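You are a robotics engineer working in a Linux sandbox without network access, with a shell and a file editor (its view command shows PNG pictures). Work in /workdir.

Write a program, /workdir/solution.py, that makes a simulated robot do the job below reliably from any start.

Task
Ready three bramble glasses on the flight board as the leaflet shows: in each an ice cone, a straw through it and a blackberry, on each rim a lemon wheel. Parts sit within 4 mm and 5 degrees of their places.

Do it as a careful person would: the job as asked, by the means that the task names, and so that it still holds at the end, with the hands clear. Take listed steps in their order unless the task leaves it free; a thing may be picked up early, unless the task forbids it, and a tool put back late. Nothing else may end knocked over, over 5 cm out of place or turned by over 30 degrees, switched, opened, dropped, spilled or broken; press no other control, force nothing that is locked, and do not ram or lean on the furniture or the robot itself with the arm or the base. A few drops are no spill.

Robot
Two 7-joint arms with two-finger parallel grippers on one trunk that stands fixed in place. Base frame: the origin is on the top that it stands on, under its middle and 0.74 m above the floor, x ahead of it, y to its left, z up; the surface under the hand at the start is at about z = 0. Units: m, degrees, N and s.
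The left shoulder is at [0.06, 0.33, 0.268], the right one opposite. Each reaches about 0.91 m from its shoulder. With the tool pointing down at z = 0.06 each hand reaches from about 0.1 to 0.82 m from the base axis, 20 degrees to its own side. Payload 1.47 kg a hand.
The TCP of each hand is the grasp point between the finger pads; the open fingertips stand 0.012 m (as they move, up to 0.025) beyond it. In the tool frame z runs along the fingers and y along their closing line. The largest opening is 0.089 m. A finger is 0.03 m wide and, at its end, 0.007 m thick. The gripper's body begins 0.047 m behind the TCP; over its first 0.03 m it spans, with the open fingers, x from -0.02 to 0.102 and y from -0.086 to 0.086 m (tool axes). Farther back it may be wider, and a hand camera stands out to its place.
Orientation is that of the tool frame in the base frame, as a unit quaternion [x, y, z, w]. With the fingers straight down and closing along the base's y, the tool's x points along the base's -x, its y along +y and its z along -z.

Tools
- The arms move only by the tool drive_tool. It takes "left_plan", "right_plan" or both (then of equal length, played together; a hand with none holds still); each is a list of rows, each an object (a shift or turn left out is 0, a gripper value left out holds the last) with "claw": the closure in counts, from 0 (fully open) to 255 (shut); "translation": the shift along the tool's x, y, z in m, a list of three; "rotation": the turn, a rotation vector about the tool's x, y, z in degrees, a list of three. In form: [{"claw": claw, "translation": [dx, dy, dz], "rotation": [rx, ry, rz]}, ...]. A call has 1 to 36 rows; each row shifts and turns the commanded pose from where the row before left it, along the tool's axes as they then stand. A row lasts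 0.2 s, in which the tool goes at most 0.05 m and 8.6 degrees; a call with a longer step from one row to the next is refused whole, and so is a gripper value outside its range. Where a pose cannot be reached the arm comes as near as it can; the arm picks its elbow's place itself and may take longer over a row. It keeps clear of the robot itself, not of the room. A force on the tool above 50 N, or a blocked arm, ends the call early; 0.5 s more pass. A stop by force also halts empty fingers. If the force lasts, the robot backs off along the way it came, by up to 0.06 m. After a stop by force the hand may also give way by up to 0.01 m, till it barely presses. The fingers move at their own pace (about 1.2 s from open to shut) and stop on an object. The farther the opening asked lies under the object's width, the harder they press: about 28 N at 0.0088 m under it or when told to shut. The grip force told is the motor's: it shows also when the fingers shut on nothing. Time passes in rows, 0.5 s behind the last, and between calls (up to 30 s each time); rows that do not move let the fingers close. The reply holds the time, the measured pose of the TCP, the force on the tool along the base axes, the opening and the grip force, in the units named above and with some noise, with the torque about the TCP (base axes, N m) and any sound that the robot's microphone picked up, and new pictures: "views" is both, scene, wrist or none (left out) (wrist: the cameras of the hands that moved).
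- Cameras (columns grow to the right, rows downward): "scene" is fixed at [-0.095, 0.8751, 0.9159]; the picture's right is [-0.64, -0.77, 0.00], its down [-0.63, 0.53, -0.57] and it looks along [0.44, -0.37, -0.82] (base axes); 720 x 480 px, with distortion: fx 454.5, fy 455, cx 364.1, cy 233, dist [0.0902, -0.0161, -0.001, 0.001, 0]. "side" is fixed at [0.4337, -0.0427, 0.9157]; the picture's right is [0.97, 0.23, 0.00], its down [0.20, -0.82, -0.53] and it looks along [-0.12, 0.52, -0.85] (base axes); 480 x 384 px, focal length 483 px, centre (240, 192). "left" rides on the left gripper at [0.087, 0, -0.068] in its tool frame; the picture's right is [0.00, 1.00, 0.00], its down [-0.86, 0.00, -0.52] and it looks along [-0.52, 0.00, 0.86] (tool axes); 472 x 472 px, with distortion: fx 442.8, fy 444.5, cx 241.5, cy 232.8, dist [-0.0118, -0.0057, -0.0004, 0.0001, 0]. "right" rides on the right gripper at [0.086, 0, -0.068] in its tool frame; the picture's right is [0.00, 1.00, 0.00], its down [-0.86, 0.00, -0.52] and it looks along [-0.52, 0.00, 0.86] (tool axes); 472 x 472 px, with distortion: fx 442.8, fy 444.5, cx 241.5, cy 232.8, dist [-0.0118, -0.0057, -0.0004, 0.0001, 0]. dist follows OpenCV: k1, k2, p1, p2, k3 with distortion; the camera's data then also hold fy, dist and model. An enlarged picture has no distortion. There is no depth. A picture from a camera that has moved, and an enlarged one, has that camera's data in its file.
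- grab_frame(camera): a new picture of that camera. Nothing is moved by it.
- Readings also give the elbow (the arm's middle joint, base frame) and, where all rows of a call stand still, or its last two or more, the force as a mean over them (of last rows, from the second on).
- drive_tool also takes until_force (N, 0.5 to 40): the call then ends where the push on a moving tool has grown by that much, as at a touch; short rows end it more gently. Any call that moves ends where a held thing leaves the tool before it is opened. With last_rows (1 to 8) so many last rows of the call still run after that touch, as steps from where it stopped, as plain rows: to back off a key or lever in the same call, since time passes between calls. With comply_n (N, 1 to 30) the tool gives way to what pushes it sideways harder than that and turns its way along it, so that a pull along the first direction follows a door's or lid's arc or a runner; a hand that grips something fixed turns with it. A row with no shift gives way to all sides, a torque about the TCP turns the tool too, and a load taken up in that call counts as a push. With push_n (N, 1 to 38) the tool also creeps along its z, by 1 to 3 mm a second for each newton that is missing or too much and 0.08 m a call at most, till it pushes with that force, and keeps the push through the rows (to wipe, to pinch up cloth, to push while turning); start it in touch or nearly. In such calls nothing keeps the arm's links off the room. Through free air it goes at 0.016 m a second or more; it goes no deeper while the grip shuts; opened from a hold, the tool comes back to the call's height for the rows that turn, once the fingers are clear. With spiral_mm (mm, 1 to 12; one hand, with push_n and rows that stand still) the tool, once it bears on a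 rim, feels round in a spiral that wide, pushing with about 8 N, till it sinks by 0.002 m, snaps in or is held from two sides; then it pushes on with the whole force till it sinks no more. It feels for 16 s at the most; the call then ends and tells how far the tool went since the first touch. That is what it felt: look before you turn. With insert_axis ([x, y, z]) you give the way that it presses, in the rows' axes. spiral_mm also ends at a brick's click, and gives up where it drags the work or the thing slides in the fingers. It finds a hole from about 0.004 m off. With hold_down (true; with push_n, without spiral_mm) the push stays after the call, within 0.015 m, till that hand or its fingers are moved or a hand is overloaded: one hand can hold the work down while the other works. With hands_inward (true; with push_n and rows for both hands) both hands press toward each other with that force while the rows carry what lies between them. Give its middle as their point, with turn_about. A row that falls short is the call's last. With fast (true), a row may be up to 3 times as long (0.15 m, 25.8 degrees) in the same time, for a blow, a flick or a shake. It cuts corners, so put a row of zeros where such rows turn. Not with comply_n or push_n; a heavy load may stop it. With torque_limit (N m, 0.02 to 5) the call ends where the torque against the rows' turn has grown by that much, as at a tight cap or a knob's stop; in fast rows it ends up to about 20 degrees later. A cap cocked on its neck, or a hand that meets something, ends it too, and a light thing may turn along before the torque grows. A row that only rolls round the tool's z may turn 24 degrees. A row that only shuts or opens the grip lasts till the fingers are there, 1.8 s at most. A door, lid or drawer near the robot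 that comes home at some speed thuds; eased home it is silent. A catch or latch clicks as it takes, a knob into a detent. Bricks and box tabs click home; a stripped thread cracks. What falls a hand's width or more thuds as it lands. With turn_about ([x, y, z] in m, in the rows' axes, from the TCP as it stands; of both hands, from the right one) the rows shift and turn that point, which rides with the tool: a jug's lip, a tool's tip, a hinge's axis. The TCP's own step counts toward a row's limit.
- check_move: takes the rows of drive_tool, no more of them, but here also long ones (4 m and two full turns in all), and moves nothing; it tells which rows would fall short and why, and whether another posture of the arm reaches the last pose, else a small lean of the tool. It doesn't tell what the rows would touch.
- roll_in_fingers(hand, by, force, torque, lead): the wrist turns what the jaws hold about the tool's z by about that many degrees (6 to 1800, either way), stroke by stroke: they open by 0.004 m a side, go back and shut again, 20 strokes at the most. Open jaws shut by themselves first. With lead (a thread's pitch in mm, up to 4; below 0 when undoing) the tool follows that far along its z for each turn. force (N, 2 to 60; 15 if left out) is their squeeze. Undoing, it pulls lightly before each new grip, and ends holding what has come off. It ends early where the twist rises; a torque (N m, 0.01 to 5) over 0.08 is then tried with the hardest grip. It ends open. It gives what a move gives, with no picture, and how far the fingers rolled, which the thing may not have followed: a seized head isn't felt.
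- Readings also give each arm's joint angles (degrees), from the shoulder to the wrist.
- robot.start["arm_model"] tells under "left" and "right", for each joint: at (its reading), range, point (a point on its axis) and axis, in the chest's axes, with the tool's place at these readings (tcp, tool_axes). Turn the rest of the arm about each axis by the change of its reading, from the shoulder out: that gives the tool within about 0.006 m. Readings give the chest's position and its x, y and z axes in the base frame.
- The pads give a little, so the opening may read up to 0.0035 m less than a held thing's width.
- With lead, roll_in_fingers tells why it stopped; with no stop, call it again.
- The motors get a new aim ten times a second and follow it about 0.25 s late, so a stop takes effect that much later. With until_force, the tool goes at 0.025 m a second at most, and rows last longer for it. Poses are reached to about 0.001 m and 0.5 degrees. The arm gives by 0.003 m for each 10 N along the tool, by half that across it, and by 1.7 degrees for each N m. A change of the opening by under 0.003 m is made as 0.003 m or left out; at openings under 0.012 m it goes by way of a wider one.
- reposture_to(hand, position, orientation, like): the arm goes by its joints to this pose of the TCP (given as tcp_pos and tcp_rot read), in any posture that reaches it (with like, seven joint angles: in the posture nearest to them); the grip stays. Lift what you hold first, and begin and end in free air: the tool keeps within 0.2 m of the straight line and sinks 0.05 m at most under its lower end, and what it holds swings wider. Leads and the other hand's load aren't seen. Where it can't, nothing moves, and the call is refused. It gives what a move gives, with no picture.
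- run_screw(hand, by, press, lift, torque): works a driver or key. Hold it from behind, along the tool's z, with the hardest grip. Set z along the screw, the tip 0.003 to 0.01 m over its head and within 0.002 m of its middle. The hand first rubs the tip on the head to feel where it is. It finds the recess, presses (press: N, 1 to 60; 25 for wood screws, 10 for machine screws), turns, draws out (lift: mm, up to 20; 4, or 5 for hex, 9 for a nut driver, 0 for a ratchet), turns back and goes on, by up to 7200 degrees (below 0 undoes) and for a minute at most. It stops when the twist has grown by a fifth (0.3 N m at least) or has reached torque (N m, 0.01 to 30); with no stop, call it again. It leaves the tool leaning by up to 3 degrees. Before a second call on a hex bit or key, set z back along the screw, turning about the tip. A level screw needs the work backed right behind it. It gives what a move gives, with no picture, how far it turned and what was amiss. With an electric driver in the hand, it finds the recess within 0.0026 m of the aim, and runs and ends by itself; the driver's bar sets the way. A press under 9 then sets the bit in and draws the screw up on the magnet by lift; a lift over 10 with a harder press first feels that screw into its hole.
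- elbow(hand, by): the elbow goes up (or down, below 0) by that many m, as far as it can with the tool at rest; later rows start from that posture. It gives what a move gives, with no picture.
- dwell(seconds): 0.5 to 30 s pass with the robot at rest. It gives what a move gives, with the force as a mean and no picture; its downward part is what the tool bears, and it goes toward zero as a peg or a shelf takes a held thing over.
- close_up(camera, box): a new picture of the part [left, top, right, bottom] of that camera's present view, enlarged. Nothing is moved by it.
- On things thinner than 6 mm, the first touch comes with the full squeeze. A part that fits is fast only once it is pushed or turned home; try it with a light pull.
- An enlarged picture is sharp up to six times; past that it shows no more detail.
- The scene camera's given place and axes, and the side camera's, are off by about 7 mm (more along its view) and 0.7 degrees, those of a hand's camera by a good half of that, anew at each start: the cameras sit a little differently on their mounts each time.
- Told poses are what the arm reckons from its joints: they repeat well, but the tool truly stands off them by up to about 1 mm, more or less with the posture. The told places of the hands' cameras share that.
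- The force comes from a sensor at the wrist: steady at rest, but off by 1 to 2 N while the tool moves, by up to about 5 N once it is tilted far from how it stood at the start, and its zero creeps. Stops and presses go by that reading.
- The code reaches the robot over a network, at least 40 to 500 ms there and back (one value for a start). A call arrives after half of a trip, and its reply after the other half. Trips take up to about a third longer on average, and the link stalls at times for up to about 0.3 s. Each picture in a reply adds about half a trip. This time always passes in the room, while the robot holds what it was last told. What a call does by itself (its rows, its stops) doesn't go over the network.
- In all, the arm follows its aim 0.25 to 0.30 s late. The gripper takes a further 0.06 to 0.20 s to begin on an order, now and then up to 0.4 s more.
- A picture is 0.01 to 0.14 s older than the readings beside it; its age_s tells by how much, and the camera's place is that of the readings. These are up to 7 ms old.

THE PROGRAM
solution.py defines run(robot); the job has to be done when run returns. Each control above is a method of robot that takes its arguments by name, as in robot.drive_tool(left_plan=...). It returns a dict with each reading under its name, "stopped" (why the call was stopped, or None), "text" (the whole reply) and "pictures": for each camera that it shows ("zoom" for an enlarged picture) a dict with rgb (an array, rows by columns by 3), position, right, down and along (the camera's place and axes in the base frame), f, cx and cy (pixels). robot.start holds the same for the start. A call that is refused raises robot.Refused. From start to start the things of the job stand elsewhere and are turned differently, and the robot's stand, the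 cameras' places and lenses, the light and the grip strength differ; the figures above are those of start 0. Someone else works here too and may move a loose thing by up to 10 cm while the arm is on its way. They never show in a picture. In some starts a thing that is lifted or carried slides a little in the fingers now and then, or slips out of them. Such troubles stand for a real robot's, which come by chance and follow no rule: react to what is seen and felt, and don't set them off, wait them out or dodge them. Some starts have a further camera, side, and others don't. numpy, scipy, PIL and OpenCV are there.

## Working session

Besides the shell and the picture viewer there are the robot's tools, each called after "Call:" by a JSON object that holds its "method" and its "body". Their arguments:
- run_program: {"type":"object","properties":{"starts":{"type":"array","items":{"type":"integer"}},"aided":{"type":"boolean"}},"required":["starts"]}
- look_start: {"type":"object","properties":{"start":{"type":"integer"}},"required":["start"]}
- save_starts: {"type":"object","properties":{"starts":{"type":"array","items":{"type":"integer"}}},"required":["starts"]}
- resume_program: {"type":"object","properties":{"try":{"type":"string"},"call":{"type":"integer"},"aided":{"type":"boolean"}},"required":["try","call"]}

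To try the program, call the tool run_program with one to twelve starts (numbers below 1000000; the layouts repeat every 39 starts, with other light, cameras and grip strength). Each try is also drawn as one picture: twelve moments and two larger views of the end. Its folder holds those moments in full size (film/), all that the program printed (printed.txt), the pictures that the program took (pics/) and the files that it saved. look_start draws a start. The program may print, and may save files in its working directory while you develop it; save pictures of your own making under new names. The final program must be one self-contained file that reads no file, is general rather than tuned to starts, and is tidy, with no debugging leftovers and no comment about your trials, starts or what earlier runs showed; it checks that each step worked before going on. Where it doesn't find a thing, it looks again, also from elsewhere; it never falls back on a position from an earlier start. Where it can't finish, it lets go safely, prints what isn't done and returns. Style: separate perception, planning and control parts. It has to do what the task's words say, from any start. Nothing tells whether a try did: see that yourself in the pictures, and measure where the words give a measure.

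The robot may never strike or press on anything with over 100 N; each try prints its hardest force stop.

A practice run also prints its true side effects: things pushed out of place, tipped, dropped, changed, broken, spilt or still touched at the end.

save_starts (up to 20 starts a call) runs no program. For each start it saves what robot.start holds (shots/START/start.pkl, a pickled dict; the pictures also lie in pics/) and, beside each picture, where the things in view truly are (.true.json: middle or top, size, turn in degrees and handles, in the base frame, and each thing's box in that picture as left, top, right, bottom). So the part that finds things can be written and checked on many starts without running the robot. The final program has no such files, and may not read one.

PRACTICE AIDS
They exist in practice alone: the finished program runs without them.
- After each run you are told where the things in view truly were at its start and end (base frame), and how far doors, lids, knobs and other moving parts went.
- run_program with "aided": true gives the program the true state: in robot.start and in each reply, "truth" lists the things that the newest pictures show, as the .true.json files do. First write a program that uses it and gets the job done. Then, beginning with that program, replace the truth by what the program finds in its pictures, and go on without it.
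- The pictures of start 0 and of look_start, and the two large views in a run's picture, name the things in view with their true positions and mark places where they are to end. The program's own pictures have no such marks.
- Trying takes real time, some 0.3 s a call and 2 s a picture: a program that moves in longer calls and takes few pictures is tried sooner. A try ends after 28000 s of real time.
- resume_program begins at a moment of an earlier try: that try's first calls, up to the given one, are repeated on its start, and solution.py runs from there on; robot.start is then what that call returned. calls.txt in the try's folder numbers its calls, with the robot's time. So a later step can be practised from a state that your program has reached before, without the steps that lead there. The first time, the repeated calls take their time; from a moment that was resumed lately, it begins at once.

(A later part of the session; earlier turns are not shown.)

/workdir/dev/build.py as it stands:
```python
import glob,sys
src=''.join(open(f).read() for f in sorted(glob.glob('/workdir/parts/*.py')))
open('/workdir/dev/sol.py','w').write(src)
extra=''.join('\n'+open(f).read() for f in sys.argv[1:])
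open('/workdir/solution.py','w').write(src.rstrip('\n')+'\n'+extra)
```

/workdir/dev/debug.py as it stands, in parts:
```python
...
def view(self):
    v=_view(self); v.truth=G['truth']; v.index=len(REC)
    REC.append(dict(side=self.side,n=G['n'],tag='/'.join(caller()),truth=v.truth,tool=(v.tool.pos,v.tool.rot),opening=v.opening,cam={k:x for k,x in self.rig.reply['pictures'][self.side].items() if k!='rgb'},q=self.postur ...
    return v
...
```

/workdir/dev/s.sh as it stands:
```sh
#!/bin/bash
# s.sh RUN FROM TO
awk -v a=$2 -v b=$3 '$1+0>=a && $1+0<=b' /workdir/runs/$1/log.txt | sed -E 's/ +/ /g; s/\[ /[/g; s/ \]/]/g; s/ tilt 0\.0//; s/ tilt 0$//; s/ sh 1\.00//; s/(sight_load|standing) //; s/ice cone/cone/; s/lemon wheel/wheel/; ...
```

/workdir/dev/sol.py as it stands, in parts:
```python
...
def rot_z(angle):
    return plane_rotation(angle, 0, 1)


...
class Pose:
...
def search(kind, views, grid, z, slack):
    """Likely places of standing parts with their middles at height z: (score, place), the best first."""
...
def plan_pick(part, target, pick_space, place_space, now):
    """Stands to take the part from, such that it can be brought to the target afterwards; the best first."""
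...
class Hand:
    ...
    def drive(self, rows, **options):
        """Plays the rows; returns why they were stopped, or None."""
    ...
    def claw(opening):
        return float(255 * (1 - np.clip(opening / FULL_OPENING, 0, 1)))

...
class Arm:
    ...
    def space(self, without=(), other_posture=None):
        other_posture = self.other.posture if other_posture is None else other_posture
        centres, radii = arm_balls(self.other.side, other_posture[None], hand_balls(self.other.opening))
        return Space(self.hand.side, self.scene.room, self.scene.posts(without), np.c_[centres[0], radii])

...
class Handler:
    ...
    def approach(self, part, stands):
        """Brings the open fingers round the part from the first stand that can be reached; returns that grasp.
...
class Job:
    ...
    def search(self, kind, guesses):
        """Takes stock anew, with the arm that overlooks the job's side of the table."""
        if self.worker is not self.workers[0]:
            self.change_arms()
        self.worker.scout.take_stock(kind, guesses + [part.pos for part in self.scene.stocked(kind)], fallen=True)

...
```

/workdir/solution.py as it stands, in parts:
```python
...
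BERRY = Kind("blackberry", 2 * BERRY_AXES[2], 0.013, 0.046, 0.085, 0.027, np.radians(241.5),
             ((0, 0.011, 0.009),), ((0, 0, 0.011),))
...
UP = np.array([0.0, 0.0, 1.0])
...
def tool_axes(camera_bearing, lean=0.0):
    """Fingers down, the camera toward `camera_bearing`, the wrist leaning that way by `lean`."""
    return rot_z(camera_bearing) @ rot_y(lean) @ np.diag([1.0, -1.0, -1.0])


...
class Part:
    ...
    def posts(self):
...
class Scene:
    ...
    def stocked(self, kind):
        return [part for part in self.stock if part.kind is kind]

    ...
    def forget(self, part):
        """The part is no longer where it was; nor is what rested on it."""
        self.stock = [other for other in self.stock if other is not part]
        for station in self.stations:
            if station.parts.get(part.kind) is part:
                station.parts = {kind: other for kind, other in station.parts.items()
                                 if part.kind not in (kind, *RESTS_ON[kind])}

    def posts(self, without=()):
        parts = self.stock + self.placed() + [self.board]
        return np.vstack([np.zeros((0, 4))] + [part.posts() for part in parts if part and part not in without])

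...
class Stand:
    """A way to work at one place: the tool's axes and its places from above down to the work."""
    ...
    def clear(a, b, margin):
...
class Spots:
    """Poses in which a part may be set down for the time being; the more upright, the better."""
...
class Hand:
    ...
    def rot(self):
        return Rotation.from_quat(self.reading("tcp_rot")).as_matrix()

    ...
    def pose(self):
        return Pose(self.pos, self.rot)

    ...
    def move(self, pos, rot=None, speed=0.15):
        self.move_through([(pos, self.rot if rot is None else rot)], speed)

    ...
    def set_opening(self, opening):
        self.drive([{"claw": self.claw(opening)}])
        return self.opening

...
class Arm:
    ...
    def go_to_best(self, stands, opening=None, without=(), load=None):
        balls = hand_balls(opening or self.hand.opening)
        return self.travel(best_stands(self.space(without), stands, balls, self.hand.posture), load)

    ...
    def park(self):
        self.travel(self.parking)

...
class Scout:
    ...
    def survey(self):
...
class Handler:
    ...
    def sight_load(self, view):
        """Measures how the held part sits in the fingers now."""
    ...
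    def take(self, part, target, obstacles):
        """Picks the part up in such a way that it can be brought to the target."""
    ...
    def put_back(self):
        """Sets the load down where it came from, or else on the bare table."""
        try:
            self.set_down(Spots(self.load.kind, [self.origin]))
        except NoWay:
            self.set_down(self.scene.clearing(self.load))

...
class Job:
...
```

```bash
cd /workdir && dev/s.sh 061_start43 783 832 150; echo; dev/s.sh 061_start61 924 957 150; grep -h "thud" runs/0[2-6]*/log.txt | cut -c1-120; sed -n '811,815p' runs/061_start43/calls.txt; sed -n '946,951p' runs/061_start61/calls.txt
```

```text
 783 v159 inspect freely glass q 0.68 sh 0.75 moved [-0.2 0.1 -1.] ERR [0.1 0.3 -1.]
 783 v159 inspect freely wheel q 0.44 moved [-0.1 -0.6 -1.1] tilt 0.2 ERR [0.3 -0. -1.1] tilt 3 yaw -0
 783 MISFIT wheel [0.1 -0.7 -0.1] 0 
 783 == berry -1 t=989
 783 eff left 4.2
 783 eff right inf
 786 OFFPOSTURE [-45. 3.7 11. 131.5 23.9 67. 36.5] got [2.3 -0. -2.2 0. 0. -0. 0.]
 787 travel cost 4.2 approach
 791 v160 approach berry q 0.60 moved [-0.2 -0.2 0.] ERR [-0. -0.5 0.] tilt 0 yaw -2
 795 v161 approach berry q 0.55 moved [0.2 0.2 0.] ERR [0.2 -0.2 0.] tilt 0 yaw -2
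 799 feel False [0.3 -0.3 0.2] [-0.5 -0.5 -0.8] lean 30
 809 closed 22.8 mm 0.6 N lean 30 t=1022
 810 v162 take gripped berry q 0.48 sh 0.86 moved [-0. 0. 0.] ERR [0.2 -0.4 0.] tilt 0 yaw -2
 812 v163 held berry q 0.64 sh 0.88 moved [0.1 -0. -0.7] ERR [0.4 -0.3 -0.8] tilt 0 yaw -2
 813 !! reposture_to None ['heard: thud'] [60.8 470. 330.]
 816 v164 held berry q 0.12 sh 0.53 UNC moved [0.1 -0. 0.] tilt 15.1 ERR [-164.4 -31.8 143.] tilt 62 yaw -25
 816 SETBACK in insert Dropped a part has slipped out of the fingers
 825 v166 inspect freely glass q 0.70 sh 0.80 moved [-0.3 0.3 -1.4] ERR [-0.2 0.1 -1.4]
 825 v166 inspect freely cone q 0.49 sh 0.56 moved [0. 0.5 -0.5] ERR [-0.5 0.5 -1.1]
 825 v166 inspect freely berry q 0.19 sh 0.79 UNC moved [-2. -1.2 -7.7] tilt 15.0 ERR [-166.8 -32.9 51.3] tilt 62 yaw -25
 830 v168 inspect freely glass q 0.62 sh 0.95 moved [0.3 0.2 -3.] ERR [0.1 0.2 -3.]
 830 v168 inspect freely berry q 0.15 sh 0.72 UNC moved [1.8 -8. -4.6] tilt 15.0 ERR [-163. -39.7 54.4] tilt 62 yaw -24
 830 MISFIT cone [-0.6 -2.7 0.3] 0 berry [0. -0.4 0.] 15 UNSEEN ['blackberry']
 830 SETBACK in check Missing a berry was not found

 924 v169 inspect freely glass q 0.69 sh 0.85 moved [0.1 -0.1 -0.] ERR [-0.2 -0. -0.]
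 924 v169 inspect freely cone q 0.70 sh 0.46 moved [1.2 0.2 -0.1] ERR [-0.3 0.6 -0.2]
 924 v169 inspect freely berry q 0.68 sh 0.85 moved [0.2 -0.1 -4.5] tilt 15.0 ERR [-0.1 0. -0.3] tilt 18 yaw -4
 924 MISFIT cone [-0.1 -0.4 -0.2] 0 berry [0.8 -0.1 -0.3] 15 
 924 == berry -1 t=1071
 924 eff left 2.9
 924 eff right 3.4
 927 OFFPOSTURE [34.3 3.9 12.2 136.1 48.5 34.2 -99.9] got [-2.3 0.2 2.1 -0.2 -0.2 0.3 0.1]
 932 v170 approach berry q 0.75 moved [0.4 -0.6 0.] ERR [0.7 0. 0.] tilt 0 yaw -4
 936 v171 approach berry q 0.68 moved [-0.3 -0.2 0.] ERR [0.3 -0.2 0.] tilt 0 yaw -2
 940 feel False [0.3 0.5 0.1] [0.4 0.1 0.] lean -30
 945 closed 22.4 mm 0.5 N lean -30 t=1094
 946 v172 take gripped berry q 0.54 sh 0.81 moved [-0.1 0.5 0.] ERR [0.3 0.4 0.] tilt 0 yaw -2
 948 v173 held berry q 0.70 sh 0.79 moved [0.1 -0. -0.] tilt 0.2 ERR [0.4 -0.1 -0.4] tilt 0 yaw -2
 949 !! reposture_to None ['heard: thud'] [172.1 -6.1 254.]
 952 v174 held berry q 0.24 UNC moved [0. 0.3 -9.3] tilt 30.0 ERR [36.6 -99.4 78.2] tilt 18 yaw 0
 952 v174 insert glass q 0.70 sh 0.49 moved [0.2 -0.5 0.] ERR [-0.1 -0.5 0.]
 955 v175 held berry q 0.10 sh 0.81 UNC moved [-0. -0.2 0.] tilt 30.0 ERR [36. -100.6 39.8] tilt 18 yaw 0
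 955 SETBACK in insert Dropped a part has slipped out of the fingers
   !! 355 387.1 drive_tool None ['heard: thud'] [0.2679 0.2236 0.3397]
   !! 517 538.4 drive_tool stopped in row 12 (left hand): the force on the tool changed by as much as was asked; the com
 973    !! reposture_to None ['heard: thud'] [198.5  24.2 208.1]
  82    !! drive_tool None ['heard: thud'] [459.4 493.7 132.4]
 128    !! drive_tool None ['heard: thud'] [464.  610.2 168.2]
 161    !! drive_tool None ['heard: thud'] [292.9 599.9 238. ]
 195    !! drive_tool None ['heard: thud'] [323.1 575.6 269.1]
 262    !! drive_tool None ['heard: thud'] [381.2 326.7 331.6]
 296    !! drive_tool None ['heard: thud'] [418.3 319.8 373.9]
 330    !! drive_tool None ['heard: thud'] [356.2 421.  304.4]
 396    !! drive_tool None ['heard: thud'] [340.  676.  281.1]
 429    !! drive_tool None ['heard: thud'] [261.2 660.1 274.1]
 126    !! drive_tool None ['heard: thud'] [269.4 387.9 189.3]
 192    !! drive_tool None ['heard: thud'] [258.2 393.2 243.4]
 225    !! drive_tool None ['heard: thud'] [302.3 434.4 241.4]
 259    !! drive_tool None ['heard: thud'] [329.8 -24.  272.1]
 297    !! drive_tool None ['heard: thud'] [275.6 144.3 321.9]
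 331    !! drive_tool None ['heard: thud'] [248.3 153.  307.3]
 364    !! drive_tool None ['heard: thud'] [248.6 300.1 278.6]
 398    !! drive_tool None ['heard: thud'] [331.7 261.4 255.4]
 432    !! drive_tool None ['heard: thud'] [196.2 459.8 293.9]
 457    !! drive_tool None ['heard: thud'] [247.7 529.4 269.4]
  90    !! drive_tool None ['heard: thud'] [433.1 -38.5 133.3]
 123    !! drive_tool None ['heard: thud'] [292.9  80.  220. ]
 156    !! drive_tool None ['heard: thud'] [412.  236.2 167.2]
 189    !! drive_tool None ['heard: thud'] [280.8  81.3 240.9]
 222    !! drive_tool None ['heard: thud'] [296.5  89.2 275.8]
 264    !! drive_tool None ['heard: thud'] [276.8 -17.7 251.7]
 297    !! drive_tool None ['heard: thud'] [311.8 -22.5 241.2]
 334    !! drive_tool None ['heard: thud'] [286.2 169.  247.8]
 156    !! drive_tool None ['heard: thud'] [275.4   9.3 196.4]
 189    !! drive_tool None ['heard: thud'] [378.8 197.6 166.8]
 222    !! drive_tool None ['heard: thud'] [239.1  39.1 212. ]
 255    !! drive_tool None ['heard: thud'] [253.2  55.  248.4]
 297    !! drive_tool None ['heard: thud'] [247.5 -68.2 292.5]
 330    !! drive_tool None ['heard: thud'] [298.  -88.9 284.9]
 365    !! drive_tool None ['heard: thud'] [417.7 308.4 241.7]
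 402    !! drive_tool None ['heard: thud'] [228.5 118.4 244.9]
 431    !! drive_tool None ['heard: thud'] [387.5 282.4 310.1]
 533    !! drive_tool None ['heard: thud'] [424.9 309.8 310.1]
 776    !! drive_tool None ['heard: thud'] [434.6 550.5 209.3]
 853    !! drive_tool None ['heard: thud'] [363.8 624.5 209.4]
1267    !! drive_tool None ['heard: thud'] [401.6 494.6 208.8]
 569    !! drive_tool None ['heard: thud'] [ 351.4 -302.6  278.5]
 780    !! drive_tool None ['heard: thud'] [296.4 152.  210. ]
 926    !! drive_tool None ['heard: thud'] [199.6   7.5 209.6]
1106    !! drive_tool None ['heard: thud'] [204.3 -44.3 118. ]
1512    !! drive_tool None ['heard: thud'] [358.5  44.6 209.8]
 887    !! reposture_to None ['heard: thud, thud'] [418.9  64.6 123. ]
 813    !! reposture_to None ['heard: thud'] [ 60.8 470.  330. ]
 949    !! reposture_to None ['heard: thud'] [172.1  -6.1 254. ]
811 1024.5 s drive_tool
812 1024.7 s grab_frame
813 1026.9 s reposture_to
814 1028.5 s reposture_to
815 1028.7 s check_move
946 1094.4 s grab_frame
947 1096.3 s drive_tool
948 1096.4 s grab_frame
949 1098.3 s reposture_to
950 1099.3 s reposture_to
951 1099.4 s check_move
```

```bash
cd /workdir && python3 - <<'E'
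import glob,re
rows=[]
for d in sorted(glob.glob('runs/0[3-6]*')):
    try: L=open(d+'/log.txt').read().split('\n')
    except: continue
    for i,l in enumerate(L):
        m=re.search(r'closed (\d+\.\d) mm (\d+\.\d) N lean (-?\d+) t=',l)
        if m:
            nxt=[]
            for k in L[i+1:i+40]:
                if 'inspect' in k or 'SETBACK' in k or 'SETDOWN' in k: nxt.append(k); break
                nxt.append(k)
            t=' '.join(nxt); drop='TEST' if 'DROP test' in t else 'DROP' if 'thud' in t or 'Dropped' in t or 'DROPPED' in t else 'miss' if 'Missing' in t else 'ok'
            rows.append((float(m[1]),float(m[2]),int(m[3]),drop,d[5:],l[:5]))
from collections import Counter
print(Counter(r[3] for r in rows))
for r in rows:
    if r[3] in('DROP','miss'): print(r)
ok=[r for r in rows if r[3]=='ok']
print(sorted(Counter((round(r[0]*5)/5) for r in ok).items())); print(sorted(Counter(r[1] for r in ok).items()))
print(sorted((r[0],r[1]) for r in ok))
E
ls -d runs/0[2-3]* | tr '\n' ' '
```

```text
Counter({'ok': 121, 'miss': 27, 'DROP': 5, 'TEST': 2})
(22.6, 0.5, 0, 'miss', '039_start1', ' 826 ')
(22.6, 0.7, 0, 'miss', '039_start1', ' 967 ')
(22.8, 0.9, 0, 'miss', '039_start8', ' 904 ')
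(22.8, 1.5, 0, 'miss', '039_start8', '1026 ')
(22.9, 0.5, 0, 'miss', '040_start13', ' 793 ')
(22.0, 1.2, 0, 'miss', '040_start13', ' 845 ')
(22.9, 0.9, 0, 'miss', '040_start13', ' 925 ')
(22.9, 0.9, 0, 'miss', '040_start13', ' 975 ')
(22.9, 0.5, 0, 'miss', '040_start13', '1055 ')
(22.3, 1.2, 0, 'miss', '040_start13', '1111 ')
(22.9, 1.1, -15, 'miss', '040_start13', '1151 ')
(23.2, 0.8, -15, 'miss', '040_start13', '1201 ')
(23.2, 1.0, -15, 'miss', '040_start13', '1248 ')
(22.9, 0.9, -15, 'miss', '040_start13', '1304 ')
(23.2, 1.1, -15, 'miss', '040_start13', '1358 ')
(23.2, 0.6, 0, 'miss', '040_start14', ' 794 ')
(22.8, 0.7, 0, 'miss', '040_start14', ' 849 ')
(23.2, 0.6, 0, 'miss', '040_start14', ' 888 ')
(23.2, 0.5, 0, 'miss', '040_start14', ' 933 ')
(23.2, 1.2, 0, 'miss', '040_start14', ' 978 ')
(22.8, 0.6, 15, 'miss', '040_start14', '1028 ')
(23.2, 0.5, 15, 'miss', '040_start14', '1067 ')
(23.2, 1.1, -15, 'miss', '040_start15', ' 796 ')
(22.4, 0.6, -15, 'DROP', '052_start34', ' 969 ')
(42.1, 1.1, -50, 'DROP', '055_start34', '1103 ')
(42.1, 1.1, -50, 'DROP', '055_start34', '1206 ')
(22.4, 0.5, -15, 'miss', '059_start73', '1204 ')
(22.0, 0.9, -15, 'miss', '059_start73', '1255 ')
(22.8, 0.9, -15, 'miss', '059_start73', '1467 ')
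(22.4, 0.8, -15, 'miss', '059_start73', '1682 ')
(22.8, 0.6, 30, 'DROP', '061_start43', ' 809 ')
(22.4, 0.5, -30, 'DROP', '061_start61', ' 945 ')
[(21.6, 2), (21.8, 1), (22.0, 16), (22.2, 1), (22.4, 45), (22.6, 6), (22.8, 34), (23.0, 4), (23.2, 11), (40.0, 1)]
[(0.5, 17), (0.6, 16), (0.7, 14), (0.8, 19), (0.9, 17), (1.0, 11), (1.1, 7), (1.2, 8), (1.3, 6), (1.4, 1), (1.5, 2), (1.6, 1), (1.7, 2)]
[(21.6, 0.6), (21.6, 1.5), (21.8, 0.5), (21.9, 0.7), (21.9, 1.5), (22.0, 0.6), (22.0, 0.7), (22.0, 0.8), (22.0, 0.8), (22.0, 0.8), (22.0, 0.9), (22.0, 0.9), (22.0, 0.9), (22.0, 1.1), (22.0, 1.1), (22.0, 1.7), (22.1, 0.7), (22.1, 0.7), (22.1, 0.9), (22.2, 0.8), (22.3, 0.6), (22.3, 1.2), (22.4, 0.5), (22.4, 0.5), (22.4, 0.5), (22.4, 0.5), (22.4, 0.5), (22.4, 0.5), (22.4, 0.5), (22.4, 0.6), (22.4, 0.6), (22.4, 0.6), (22.4, 0.6), (22.4, 0.6), (22.4, 0.6), (22.4, 0.7), (22.4, 0.7), (22.4, 0.7), (22.4, 0.8), (22.4, 0.8), (22.4, 0.8), (22.4, 0.8), (22.4, 0.8), (22.4, 0.8), (22.4, 0.9), (22.4, 0.9), (22.4, 0.9), (22.4, 1.0), (22.4, 1.0), (22.4, 1.0), (22.4, 1.0), (22.4, 1.0), (22.4, 1.0), (22.4, 1.1), (22.4, 1.2), (22.4, 1.2), (22.4, 1.2), (22.4, 1.3), (22.4, 1.3), (22.4, 1.3), (22.4, 1.6), (22.5, 0.7), (22.5, 0.8), (22.5, 0.9), (22.5, 1.0), (22.6, 0.5), (22.6, 0.5), (22.6, 0.9), (22.6, 0.9), (22.6, 0.9), (22.6, 1.3), (22.7, 0.5), (22.7, 0.5), (22.7, 0.6), (22.7, 0.6), (22.7, 0.6), (22.7, 0.6), (22.7, 0.8), (22.7, 1.2), (22.8, 0.5), (22.8, 0.5), (22.8, 0.5), (22.8, 0.7), (22.8, 0.7), (22.8, 0.7), (22.8, 0.8), (22.8, 0.8), (22.8, 0.8), (22.8, 0.8), (22.8, 0.9), (22.8, 1.0), (22.8, 1.0), (22.8, 1.1), (22.8, 1.1), (22.8, 1.2), (22.8, 1.4), (22.9, 0.5), (22.9, 0.5), (22.9, 0.6), (22.9, 0.8), (22.9, 0.9), (22.9, 0.9), (22.9, 1.1), (22.9, 1.1), (22.9, 1.3), (23.0, 0.6), (23.0, 0.9), (23.0, 1.0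), (23.0, 1.2), (23.1, 0.9), (23.2, 0.6), (23.2, 0.7), (23.2, 0.7), (23.2, 0.7), (23.2, 0.8), (23.2, 0.8), (23.2, 0.9), (23.2, 1.0), (23.2, 1.2), (23.2, 1.3), (40.0, 1.7)]
runs/020_start2 runs/021_start2 runs/022_start2 runs/023_start2 runs/024_start2 runs/025_start12 runs/025_start22 runs/025_start42 runs/025_start6 runs/026_start1 runs/026_start2 runs/027_start2 runs/028_start2 runs/029_start2 runs/030_start2 runs/031_start2 runs/032_start3 runs/033_start3 runs/034_start3 runs/035_start1 runs/036_start2 runs/037_start2 runs/038_start1 runs/038_start2 runs/038_start5 runs/038_start8 runs/039_start1 runs/039_start8 
```

```bash
cd /workdir && cat > dev/berrytest.py <<'E'
def run(robot):
    j=Job(robot); j.idle.arm.park(); w=j.worker; w.scout.survey(); hand,arm,H=w.hand,w.arm,w.handler; rng=np.random.default_rng(0)
    _so=Hand.set_opening; TR=[]
    def so(s,o):
        r=_so(s,o)
        if r<.0245: TR.append('%.2f:%.1f'%(r*1000,s.squeeze))
        return r
    Hand.set_opening=so
    for trial in range(14):
        B=j.scene.stocked(BERRY)
        if not B: break
        b=B[0]; spots=Spots(BERRY,[b.pose]); P=j.scene.posts([b]); TR.clear()
        try:
            H.take(b,spots,(P,P)); F=[hand.squeeze]; home=hand.posture; p0=hand.pos
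            line='%d %s | lean %.0f'%(trial,' '.join(TR),np.degrees(np.arcsin(-hand.rot[2,0])))
            for k in range(6):
                pos=np.array([rng.uniform(.15,.3),j.scene.board.pos[1]+rng.uniform(-.1,.2),.3])
                st=[Stand(tool_axes(t,rng.uniform(-.7,.7)),[pos]) for t in rng.uniform(0,6.3,4)]
                b.pose=hand.pose@H.held
                try: arm.go_to_best(st,load=b)
                except NoWay: continue
                F.append(hand.squeeze)
                if hand.squeeze<.25:
                    H.sight_load(hand.view())
            print(line,np.round(F,1).tolist()); H.put_back()
        except Dropped:
            print(line,np.round(F,1).tolist(),'DROPPED'); H.load=None; hand.set_opening(.036)
        except Setback as e:
            print(trial,'setback',e); H.load=None; hand.set_opening(.036); hand.move(hand.pos+.08*UP); j.scene.forget(b)
E
python3 dev/build.py dev/debug.py dev/berrytest.py; sed -i 's/^def run(robot):\n    j=Job/&/' solution.py; grep -n "^def run" solution.py; grep -l "thud, thud" runs/*/log.txt
```

```text
2705:def run(robot):
2828:def run(robot):
2848:def run(robot):
runs/059_start73/log.txt
```

Call:
{"method": "run_program", "body": {"starts": [43,61], "aided": true}}

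```text
start 43: the program ran to its end; ended at 1568 s after 1060 calls; force stops 0; side effects: none; picture: runs/062_start43/film.png
truly, at the start (base frame, m): flight board middle [0.169, 0.519, 0.009], turned -162.0 degrees; serving glass middle [0.188, 0.879, 0.048], turned -179.0 degrees; ice cone middle [0.226, 0.24, 0.054], turned -93.0 degrees; purple straw middle [0.141, 0.104, 0.088], turned -106.0 degrees; garnish blackberry middle [0.401, 0.458, 0.013], turned -5.0 degrees; lemon wheel middle [0.408, 0.645, 0.032], turned 2.0 degrees; serving glass middle [0.338, 0.745, 0.048], turned -42.0 degrees; ice cone middle [0.316, 0.235, 0.054], turned -23.0 degrees; purple straw middle [0.184, 0.091, 0.088], turned -106.0 degrees; garnish blackberry middle [0.406, 0.412, 0.013], turned 4.0 degrees; lemon wheel middle [0.41, 0.6, 0.032], turned 2.0 degrees; serving glass middle [0.392, 0.874, 0.048], turned 80.0 degrees; ice cone middle [0.406, 0.231, 0.054], turned 47.0 degrees; purple straw middle [0.227, 0.078, 0.088], turned -106.0 degrees; garnish blackberry middle [0.41, 0.366, 0.013], turned 13.0 degrees; lemon wheel middle [0.412, 0.555, 0.032], turned 2.0 degrees
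truly, at the end (base frame, m): flight board middle [0.169, 0.519, 0.009], turned -162.0 degrees; serving glass middle [0.188, 0.879, 0.048], turned -179.0 degrees; ice cone middle [0.226, 0.24, 0.054], turned -93.0 degrees; purple straw middle [0.141, 0.104, 0.088], turned -106.0 degrees; garnish blackberry middle [0.402, 0.459, 0.013], turned -1.0 degrees; lemon wheel middle [0.408, 0.645, 0.032], turned 2.0 degrees; serving glass middle [0.338, 0.745, 0.048], turned -42.0 degrees; ice cone middle [0.316, 0.235, 0.054], turned -23.0 degrees; purple straw middle [0.184, 0.091, 0.088], turned -106.0 degrees; garnish blackberry middle [0.404, 0.415, 0.013], turned 7.0 degrees; lemon wheel middle [0.41, 0.6, 0.032], turned 2.0 degrees; serving glass middle [0.392, 0.874, 0.048], turned 80.0 degrees; ice cone middle [0.406, 0.231, 0.054], turned 47.0 degrees; purple straw middle [0.227, 0.078, 0.088], turned -106.0 degrees; garnish blackberry middle [0.407, 0.367, 0.013], turned 7.0 degrees; lemon wheel middle [0.412, 0.555, 0.032], turned 2.0 degrees
0 22.40:0.0 22.40:0.8 | lean 0 [0.6, 1.2, 0.4, 0.5, 1.4, 0.7, 0.8]
1 22.80:1.0 | lean -0 [0.6, 0.9, 0.9, 0.9, 1.0, 0.1, 0.9]
2 22.80:0.1 22.40:0.9 | lean 0 [1.0, 1.0, 0.7, 0.7, 0.7, 1.5, 1.0]
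3 22.40:0.0 22.40:1.0 | lean 0 [0.1, 1.1, 0.4, 1.3, 1.1, 1.4, 1.0]
4 22.40:0.3 22.40:0.7 | lean -0 [1.3, 1.1, 1.3, 1.2, 1.2, 0.9, 1.2]
5 22.40:0.4 22.40:0.7 | lean 0 [1.1, 0.6, 0.9, 0.9, 0.7, 0.9, 0.7]
6 22.40:0.6 | lean -0 [0.4, 0.3, 0.4, 0.5, 0.2, 0.5, 0.5]
7 22.80:1.0 | lean 0 [1.2, 0.6, 0.4, 0.6, 1.1, 0.5, 0.5]
8 22.40:0.0 22.40:0.4 22.40:1.0 | lean -0 [1.6, 0.2, 0.7, 0.9, 1.2, 1.2, 0.8]
9 22.40:0.1 22.40:0.3 22.10:0.7 | lean -0 [0.9, 1.0, 0.9, 1.0, 1.2, 1.3, 1.6]
10 22.40:0.0 22.40:0.5 | lean -0 [0.6, 0.6, 0.9, 1.0, 1.1, 0.5, 1.6]
11 22.40:0.2 22.40:1.2 | lean 0 [0.4, 1.5, 0.8, 1.5, 1.2, 1.4, 1.1]
12 22.40:0.2 22.40:0.4 22.10:1.2 | lean 0 [1.0, 1.2, 1.0, 1.0, 1.3, 0.6, 1.3]
13 22.40:0.0 22.40:0.6 | lean -0 [1.1, 0.8, 0.5, 1.3, 0.9, 0.7, 1.0]

start 61: the program ran to its end; ended at 1260 s after 939 calls; force stops 0; side effects: none; picture: runs/062_start61/film.png
truly, at the start (base frame, m): flight board middle [0.169, 0.09, 0.009], turned 110.0 degrees; serving glass middle [0.16, 0.443, 0.048], turned 12.0 degrees; ice cone middle [0.241, -0.183, 0.054], turned -91.0 degrees; purple straw middle [0.279, -0.317, 0.088], turned -73.0 degrees; garnish blackberry middle [0.373, 0.029, 0.013], turned -30.0 degrees; lemon wheel middle [0.413, 0.199, 0.032], turned -7.0 degrees; serving glass middle [0.411, 0.29, 0.048], turned -90.0 degrees; ice cone middle [0.331, -0.183, 0.054], turned -21.0 degrees; purple straw middle [0.322, -0.304, 0.088], turned -73.0 degrees; garnish blackberry middle [0.357, -0.015, 0.013], turned -21.0 degrees; lemon wheel middle [0.407, 0.155, 0.032], turned -7.0 degrees; serving glass middle [0.341, 0.408, 0.048], turned -128.0 degrees; ice cone middle [0.421, -0.184, 0.054], turned 49.0 degrees; purple straw middle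 [0.365, -0.291, 0.088], turned -73.0 degrees; garnish blackberry middle [0.341, -0.058, 0.013], turned -12.0 degrees; lemon wheel middle [0.402, 0.11, 0.032], turned -7.0 degrees
truly, at the end (base frame, m): flight board middle [0.169, 0.09, 0.009], turned 110.0 degrees; serving glass middle [0.16, 0.443, 0.048], turned 12.0 degrees; ice cone middle [0.241, -0.183, 0.054], turned -91.0 degrees; purple straw middle [0.279, -0.317, 0.088], turned -73.0 degrees; garnish blackberry middle [0.372, 0.03, 0.013], turned -28.0 degrees; lemon wheel middle [0.413, 0.199, 0.032], turned -7.0 degrees; serving glass middle [0.411, 0.29, 0.048], turned -90.0 degrees; ice cone middle [0.331, -0.183, 0.054], turned -21.0 degrees; purple straw middle [0.322, -0.304, 0.088], turned -73.0 degrees; garnish blackberry middle [0.356, -0.014, 0.013], turned -20.0 degrees; lemon wheel middle [0.407, 0.155, 0.032], turned -7.0 degrees; serving glass middle [0.341, 0.408, 0.048], turned -128.0 degrees; ice cone middle [0.421, -0.184, 0.054], turned 49.0 degrees; purple straw middle [0.365, -0.291, 0.088], turned -73.0 degrees; garnish blackberry middle [0.358, 0.161, 0.008], turned 61.0 degrees; lemon wheel middle [0.402, 0.11, 0.032], turned -7.0 degrees
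0 22.40:0.1 22.40:0.8 | lean 0 [1.0, 1.4, 1.2, 1.2, 0.9, 0.7, 1.0]
1 22.40:0.6 | lean -0 [0.0, 0.2, 0.0, 0.5, 0.6, 0.4, 0.5]
2 22.40:0.0 22.00:0.7 | lean 0 [0.7, 0.7, 0.6, 0.6, 0.5, 0.5, 1.3]
3 22.40:0.1 22.40:1.0 | lean -0 [1.2, 0.7, 0.7, 1.1, 1.1, 0.9, 0.8]
4 22.40:0.2 22.40:0.8 | lean 0 [0.9, 1.4, 1.1, 1.1, 1.0, 0.6, 1.3]
5 22.40:0.4 22.40:0.7 | lean -0 [1.1, 1.0, 0.8, 0.9, 0.8, 0.9, 0.8]
6 22.40:0.5 | lean 0 [0.4, 0.9, 0.2, 0.5, 0.4, 0.6, 0.0]
7 22.40:0.2 22.40:0.9 | lean 0 [1.2, 0.8, 1.0, 1.0, 1.0, 1.5, 1.8]
8 22.40:0.1 22.00:0.8 | lean -0 [0.5, 0.3, 1.5, 1.0, 0.8, 0.6, 0.6]
9 22.40:0.3 22.40:0.9 | lean -0 [1.3, 0.8, 0.8, 0.7, 0.7, 1.1, 1.3]
10 22.40:0.0 22.00:1.0 | lean -0 [1.5, 1.3, 1.3, 1.2, 1.3, 2.0, 1.2]
11 22.40:0.3 22.40:0.6 | lean -0 [1.2, 0.0, 1.1, 0.4, 0.7, 0.3, 0.3]
12 22.40:0.5 | lean 0 [0.5, 0.3, 0.0] DROPPED
13 22.40:0.0 22.00:1.1 | lean -0 [0.8, 0.9, 1.0, 0.5, 1.0, 1.2, 1.2]
```

```bash
cd /workdir && cat > dev/berrytest2.py <<'E'
def run(robot):
    j=Job(robot); j.idle.arm.park(); w=j.worker; w.scout.survey(); hand,arm,H=w.hand,w.arm,w.handler; rng=np.random.default_rng(0)
    def mean(n=8):
        v=[]
        for _ in range(n): r=robot.dwell(seconds=.5); v.append(r['left_finger_force'])
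        return np.mean(v),np.std(v),r['left_opening']
    print('free',mean())
    r=robot.check_move(left_plan=[{}]); print([k for k in r if 'finger' in k]); r=robot.grab_frame(camera='left'); print([k for k in r if 'finger' in k])
    for b in j.scene.stocked(BERRY):
        spots=Spots(BERRY,[b.pose]); P=j.scene.posts([b]); sp=[replace(arm.space(),posts=P)]*2
        H.approach(b,plan_pick(b,spots,*sp,hand.posture)); self=hand
        step,wide,too_wide=.001,.0359,.0232; out=[]
        for _ in range(80):
            rests = np.array([self.set_opening(wide - less) for less in (0.001, 0.005, 0.009, 0.004)])
            phase = np.angle(np.exp(2j * np.pi * rests / step).mean()) / (2 * np.pi)
            aim = step * (np.floor(too_wide / step - 0.08 - phase) + phase)
            if aim > too_wide - 0.33 * step:
                self.set_opening(aim + 0.35 * step); m=mean(); out.append('%.2f>%.1f:%.2f(%.1f)'%(aim*1000,m[2]*1000,m[0],m[1])); too_wide=aim
                if m[0]>4 or aim<.0205: break
            self.drive([{"claw": self.claw(wide - 0.01 * (k % 2 == 0)), "translation": [0, 0, 0.0002 * (-1) ** k]} for k in range(6)])
        print(*out); hand.set_opening(.036); hand.move(hand.pos+.09*UP)
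E
python3 dev/build.py dev/debug.py dev/berrytest2.py
```

```text
(no output)
```

Call:
{"method": "run_program", "body": {"starts": [43,2], "aided": true}}

```text
start 43: the program ran to its end; ended at 2491 s after 1562 calls; force stops 0; side effects: none; picture: runs/063_start43/film.png
truly, at the start (base frame, m): flight board middle [0.169, 0.519, 0.009], turned -162.0 degrees; serving glass middle [0.188, 0.879, 0.048], turned -179.0 degrees; ice cone middle [0.226, 0.24, 0.054], turned -93.0 degrees; purple straw middle [0.141, 0.104, 0.088], turned -106.0 degrees; garnish blackberry middle [0.401, 0.458, 0.013], turned -5.0 degrees; lemon wheel middle [0.408, 0.645, 0.032], turned 2.0 degrees; serving glass middle [0.338, 0.745, 0.048], turned -42.0 degrees; ice cone middle [0.316, 0.235, 0.054], turned -23.0 degrees; purple straw middle [0.184, 0.091, 0.088], turned -106.0 degrees; garnish blackberry middle [0.406, 0.412, 0.013], turned 4.0 degrees; lemon wheel middle [0.41, 0.6, 0.032], turned 2.0 degrees; serving glass middle [0.392, 0.874, 0.048], turned 80.0 degrees; ice cone middle [0.406, 0.231, 0.054], turned 47.0 degrees; purple straw middle [0.227, 0.078, 0.088], turned -106.0 degrees; garnish blackberry middle [0.41, 0.366, 0.013], turned 13.0 degrees; lemon wheel middle [0.412, 0.555, 0.032], turned 2.0 degrees
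truly, at the end (base frame, m): flight board middle [0.169, 0.519, 0.009], turned -162.0 degrees; serving glass middle [0.188, 0.879, 0.048], turned -179.0 degrees; ice cone middle [0.226, 0.24, 0.054], turned -93.0 degrees; purple straw middle [0.141, 0.104, 0.088], turned -106.0 degrees; garnish blackberry middle [0.401, 0.458, 0.013], turned -10.0 degrees; lemon wheel middle [0.408, 0.645, 0.032], turned 2.0 degrees; serving glass middle [0.338, 0.745, 0.048], turned -42.0 degrees; ice cone middle [0.316, 0.235, 0.054], turned -23.0 degrees; purple straw middle [0.184, 0.091, 0.088], turned -106.0 degrees; garnish blackberry middle [0.406, 0.412, 0.013], turned 2.0 degrees; lemon wheel middle [0.41, 0.6, 0.032], turned 2.0 degrees; serving glass middle [0.392, 0.874, 0.048], turned 80.0 degrees; ice cone middle [0.406, 0.231, 0.054], turned 47.0 degrees; purple straw middle [0.227, 0.078, 0.088], turned -106.0 degrees; garnish blackberry middle [0.409, 0.366, 0.013], turned 9.0 degrees; lemon wheel middle [0.412, 0.555, 0.032], turned 2.0 degrees
free (np.float64(0.025), np.float64(0.04330127018922194), 0.0887)
[]
[]
22.95>22.8:0.05(0.1) 22.78>22.8:0.33(0.1) 22.54>22.8:0.80(0.3) 22.30>22.8:1.01(0.2) 22.12>22.4:0.76(0.3) 21.95>22.4:1.06(0.3) 21.78>22.1:0.84(0.4) 21.54>22.1:1.08(0.3) 21.30>22.1:1.05(0.4) 21.12>21.8:1.31(0.3) 20.95>21.8:1.19(0.3)
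22.95>22.8:0.04(0.0) 22.78>22.8:0.30(0.2) 22.54>22.8:0.47(0.2) 22.30>22.8:0.75(0.3) 22.12>22.4:0.95(0.3)
22.95>22.8:0.01(0.0) 22.78>22.8:0.06(0.0) 22.54>22.4:0.40(0.2) 22.30>22.4:0.43(0.3) 22.12>22.4:0.98(0.1) 21.95>22.4:0.99(0.3) 21.78>22.4:0.98(0.2) 21.54>22.1:1.01(0.3) 21.30>21.8:0.96(0.2) 21.12>21.8:1.15(0.2)

start 2: the program ran to its end; ended at 2399 s after 1602 calls; force stops 0; side effects: none; picture: runs/063_start2/film.png
truly, at the start (base frame, m): flight board middle [0.338, 0.025, 0.009], turned -88.0 degrees; serving glass middle [0.36, 0.261, 0.048], turned -167.0 degrees; ice cone middle [0.23, -0.215, 0.054], turned -92.0 degrees; purple straw middle [0.289, -0.354, 0.088], turned -100.0 degrees; garnish blackberry middle [0.463, -0.021, 0.013], turned -12.0 degrees; lemon wheel middle [0.446, 0.151, 0.032], turned 15.0 degrees; serving glass middle [0.55, 0.354, 0.048], turned -52.0 degrees; ice cone middle [0.32, -0.217, 0.054], turned -22.0 degrees; purple straw middle [0.334, -0.362, 0.088], turned -100.0 degrees; garnish blackberry middle [0.462, -0.067, 0.013], turned -3.0 degrees; lemon wheel middle [0.458, 0.108, 0.032], turned 15.0 degrees; serving glass middle [0.285, 0.387, 0.048], turned 8.0 degrees; ice cone middle [0.41, -0.22, 0.054], turned 48.0 degrees; purple straw middle [0.378, -0.369, 0.088], turned -100.0 degrees; garnish blackberry middle [0.46, -0.113, 0.013], turned 6.0 degrees; lemon wheel middle [0.469, 0.064, 0.032], turned 15.0 degrees
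truly, at the end (base frame, m): flight board middle [0.338, 0.025, 0.009], turned -88.0 degrees; serving glass middle [0.36, 0.261, 0.048], turned -167.0 degrees; ice cone middle [0.23, -0.215, 0.054], turned -92.0 degrees; purple straw middle [0.289, -0.354, 0.088], turned -100.0 degrees; garnish blackberry middle [0.462, -0.021, 0.013], turned -11.0 degrees; lemon wheel middle [0.446, 0.151, 0.032], turned 15.0 degrees; serving glass middle [0.55, 0.354, 0.048], turned -52.0 degrees; ice cone middle [0.32, -0.217, 0.054], turned -22.0 degrees; purple straw middle [0.334, -0.362, 0.088], turned -100.0 degrees; garnish blackberry middle [0.461, -0.067, 0.013], turned -3.0 degrees; lemon wheel middle [0.458, 0.108, 0.032], turned 15.0 degrees; serving glass middle [0.285, 0.387, 0.048], turned 8.0 degrees; ice cone middle [0.41, -0.22, 0.054], turned 48.0 degrees; purple straw middle [0.378, -0.369, 0.088], turned -100.0 degrees; garnish blackberry middle [0.459, -0.112, 0.013], turned 5.0 degrees; lemon wheel middle [0.469, 0.064, 0.032], turned 15.0 degrees
free (np.float64(0.05), np.float64(0.07071067811865477), 0.0888)
[]
[]
23.08>23.1:0.09(0.1) 22.85>22.8:0.09(0.1) 22.75>22.8:0.05(0.1) 22.52>22.4:0.03(0.0) 22.28>22.4:0.34(0.2) 22.08>22.4:0.39(0.2) 21.85>22.4:1.01(0.3) 21.52>22.1:1.05(0.4) 21.20>21.5:1.25(0.2) 21.08>21.5:1.04(0.2) 20.85>21.5:1.09(0.4) 20.52>21.1:1.40(0.2) 20.28>21.1:1.83(0.3)
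23.08>23.1:0.06(0.0) 22.94>22.8:0.06(0.1) 22.85>22.8:0.05(0.1) 22.52>22.4:0.04(0.0) 22.28>22.4:0.06(0.0) 22.08>22.4:0.44(0.3) 21.85>22.4:0.91(0.1) 21.68>22.4:0.81(0.3) 21.52>22.1:1.10(0.3) 21.28>22.1:1.21(0.1) 21.08>21.5:1.24(0.3) 20.94>21.5:0.95(0.4)
23.08>23.1:0.04(0.0) 22.85>22.8:0.08(0.1) 22.52>22.4:0.03(0.0) 22.28>22.4:0.23(0.1) 22.08>22.4:0.55(0.3) 21.85>22.4:1.05(0.3) 21.68>22.4:1.10(0.2) 21.52>22.1:1.08(0.3) 21.28>22.1:0.99(0.5) 21.08>21.5:0.99(0.3) 20.85>21.5:1.19(0.2) 20.52>21.1:1.74(0.3) 20.28>21.1:1.86(0.2)
```

```bash
cd /workdir && cat > dev/berrytest2.py <<'E'
def run(robot):
    j=Job(robot); j.idle.arm.park(); w=j.worker; w.scout.survey(); hand,arm,H=w.hand,w.arm,w.handler; rng=np.random.default_rng(0)
    def mean(n=4):
        v=[]
        for _ in range(n): r=robot.dwell(seconds=.5); v.append(r['left_finger_force'])
        return np.mean(v),np.std(v),r['left_opening']
    for k,b in enumerate(j.scene.stocked(BERRY)):
        if k==2: b.pose=Pose(b.pos,rot_z(np.pi/2)@b.pose.rot)
        spots=Spots(BERRY,[b.pose]); P=j.scene.posts([b]); sp=[replace(arm.space(),posts=P)]*2
        H.approach(b,plan_pick(b,spots,*sp,hand.posture)); out=[]
        for ask in np.arange(23,15,-.5):
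            hand.set_opening(ask/1000+.006); hand.set_opening(ask/1000); m=mean(); out.append('%.1f>%.1f:%.1f'%(ask,m[2]*1000,m[0]))
            if m[0]>4: break
        print(*out); hand.set_opening(.036); hand.move(hand.pos+.09*UP)
E
python3 dev/build.py dev/debug.py dev/berrytest2.py
```

```text
(no output)
```

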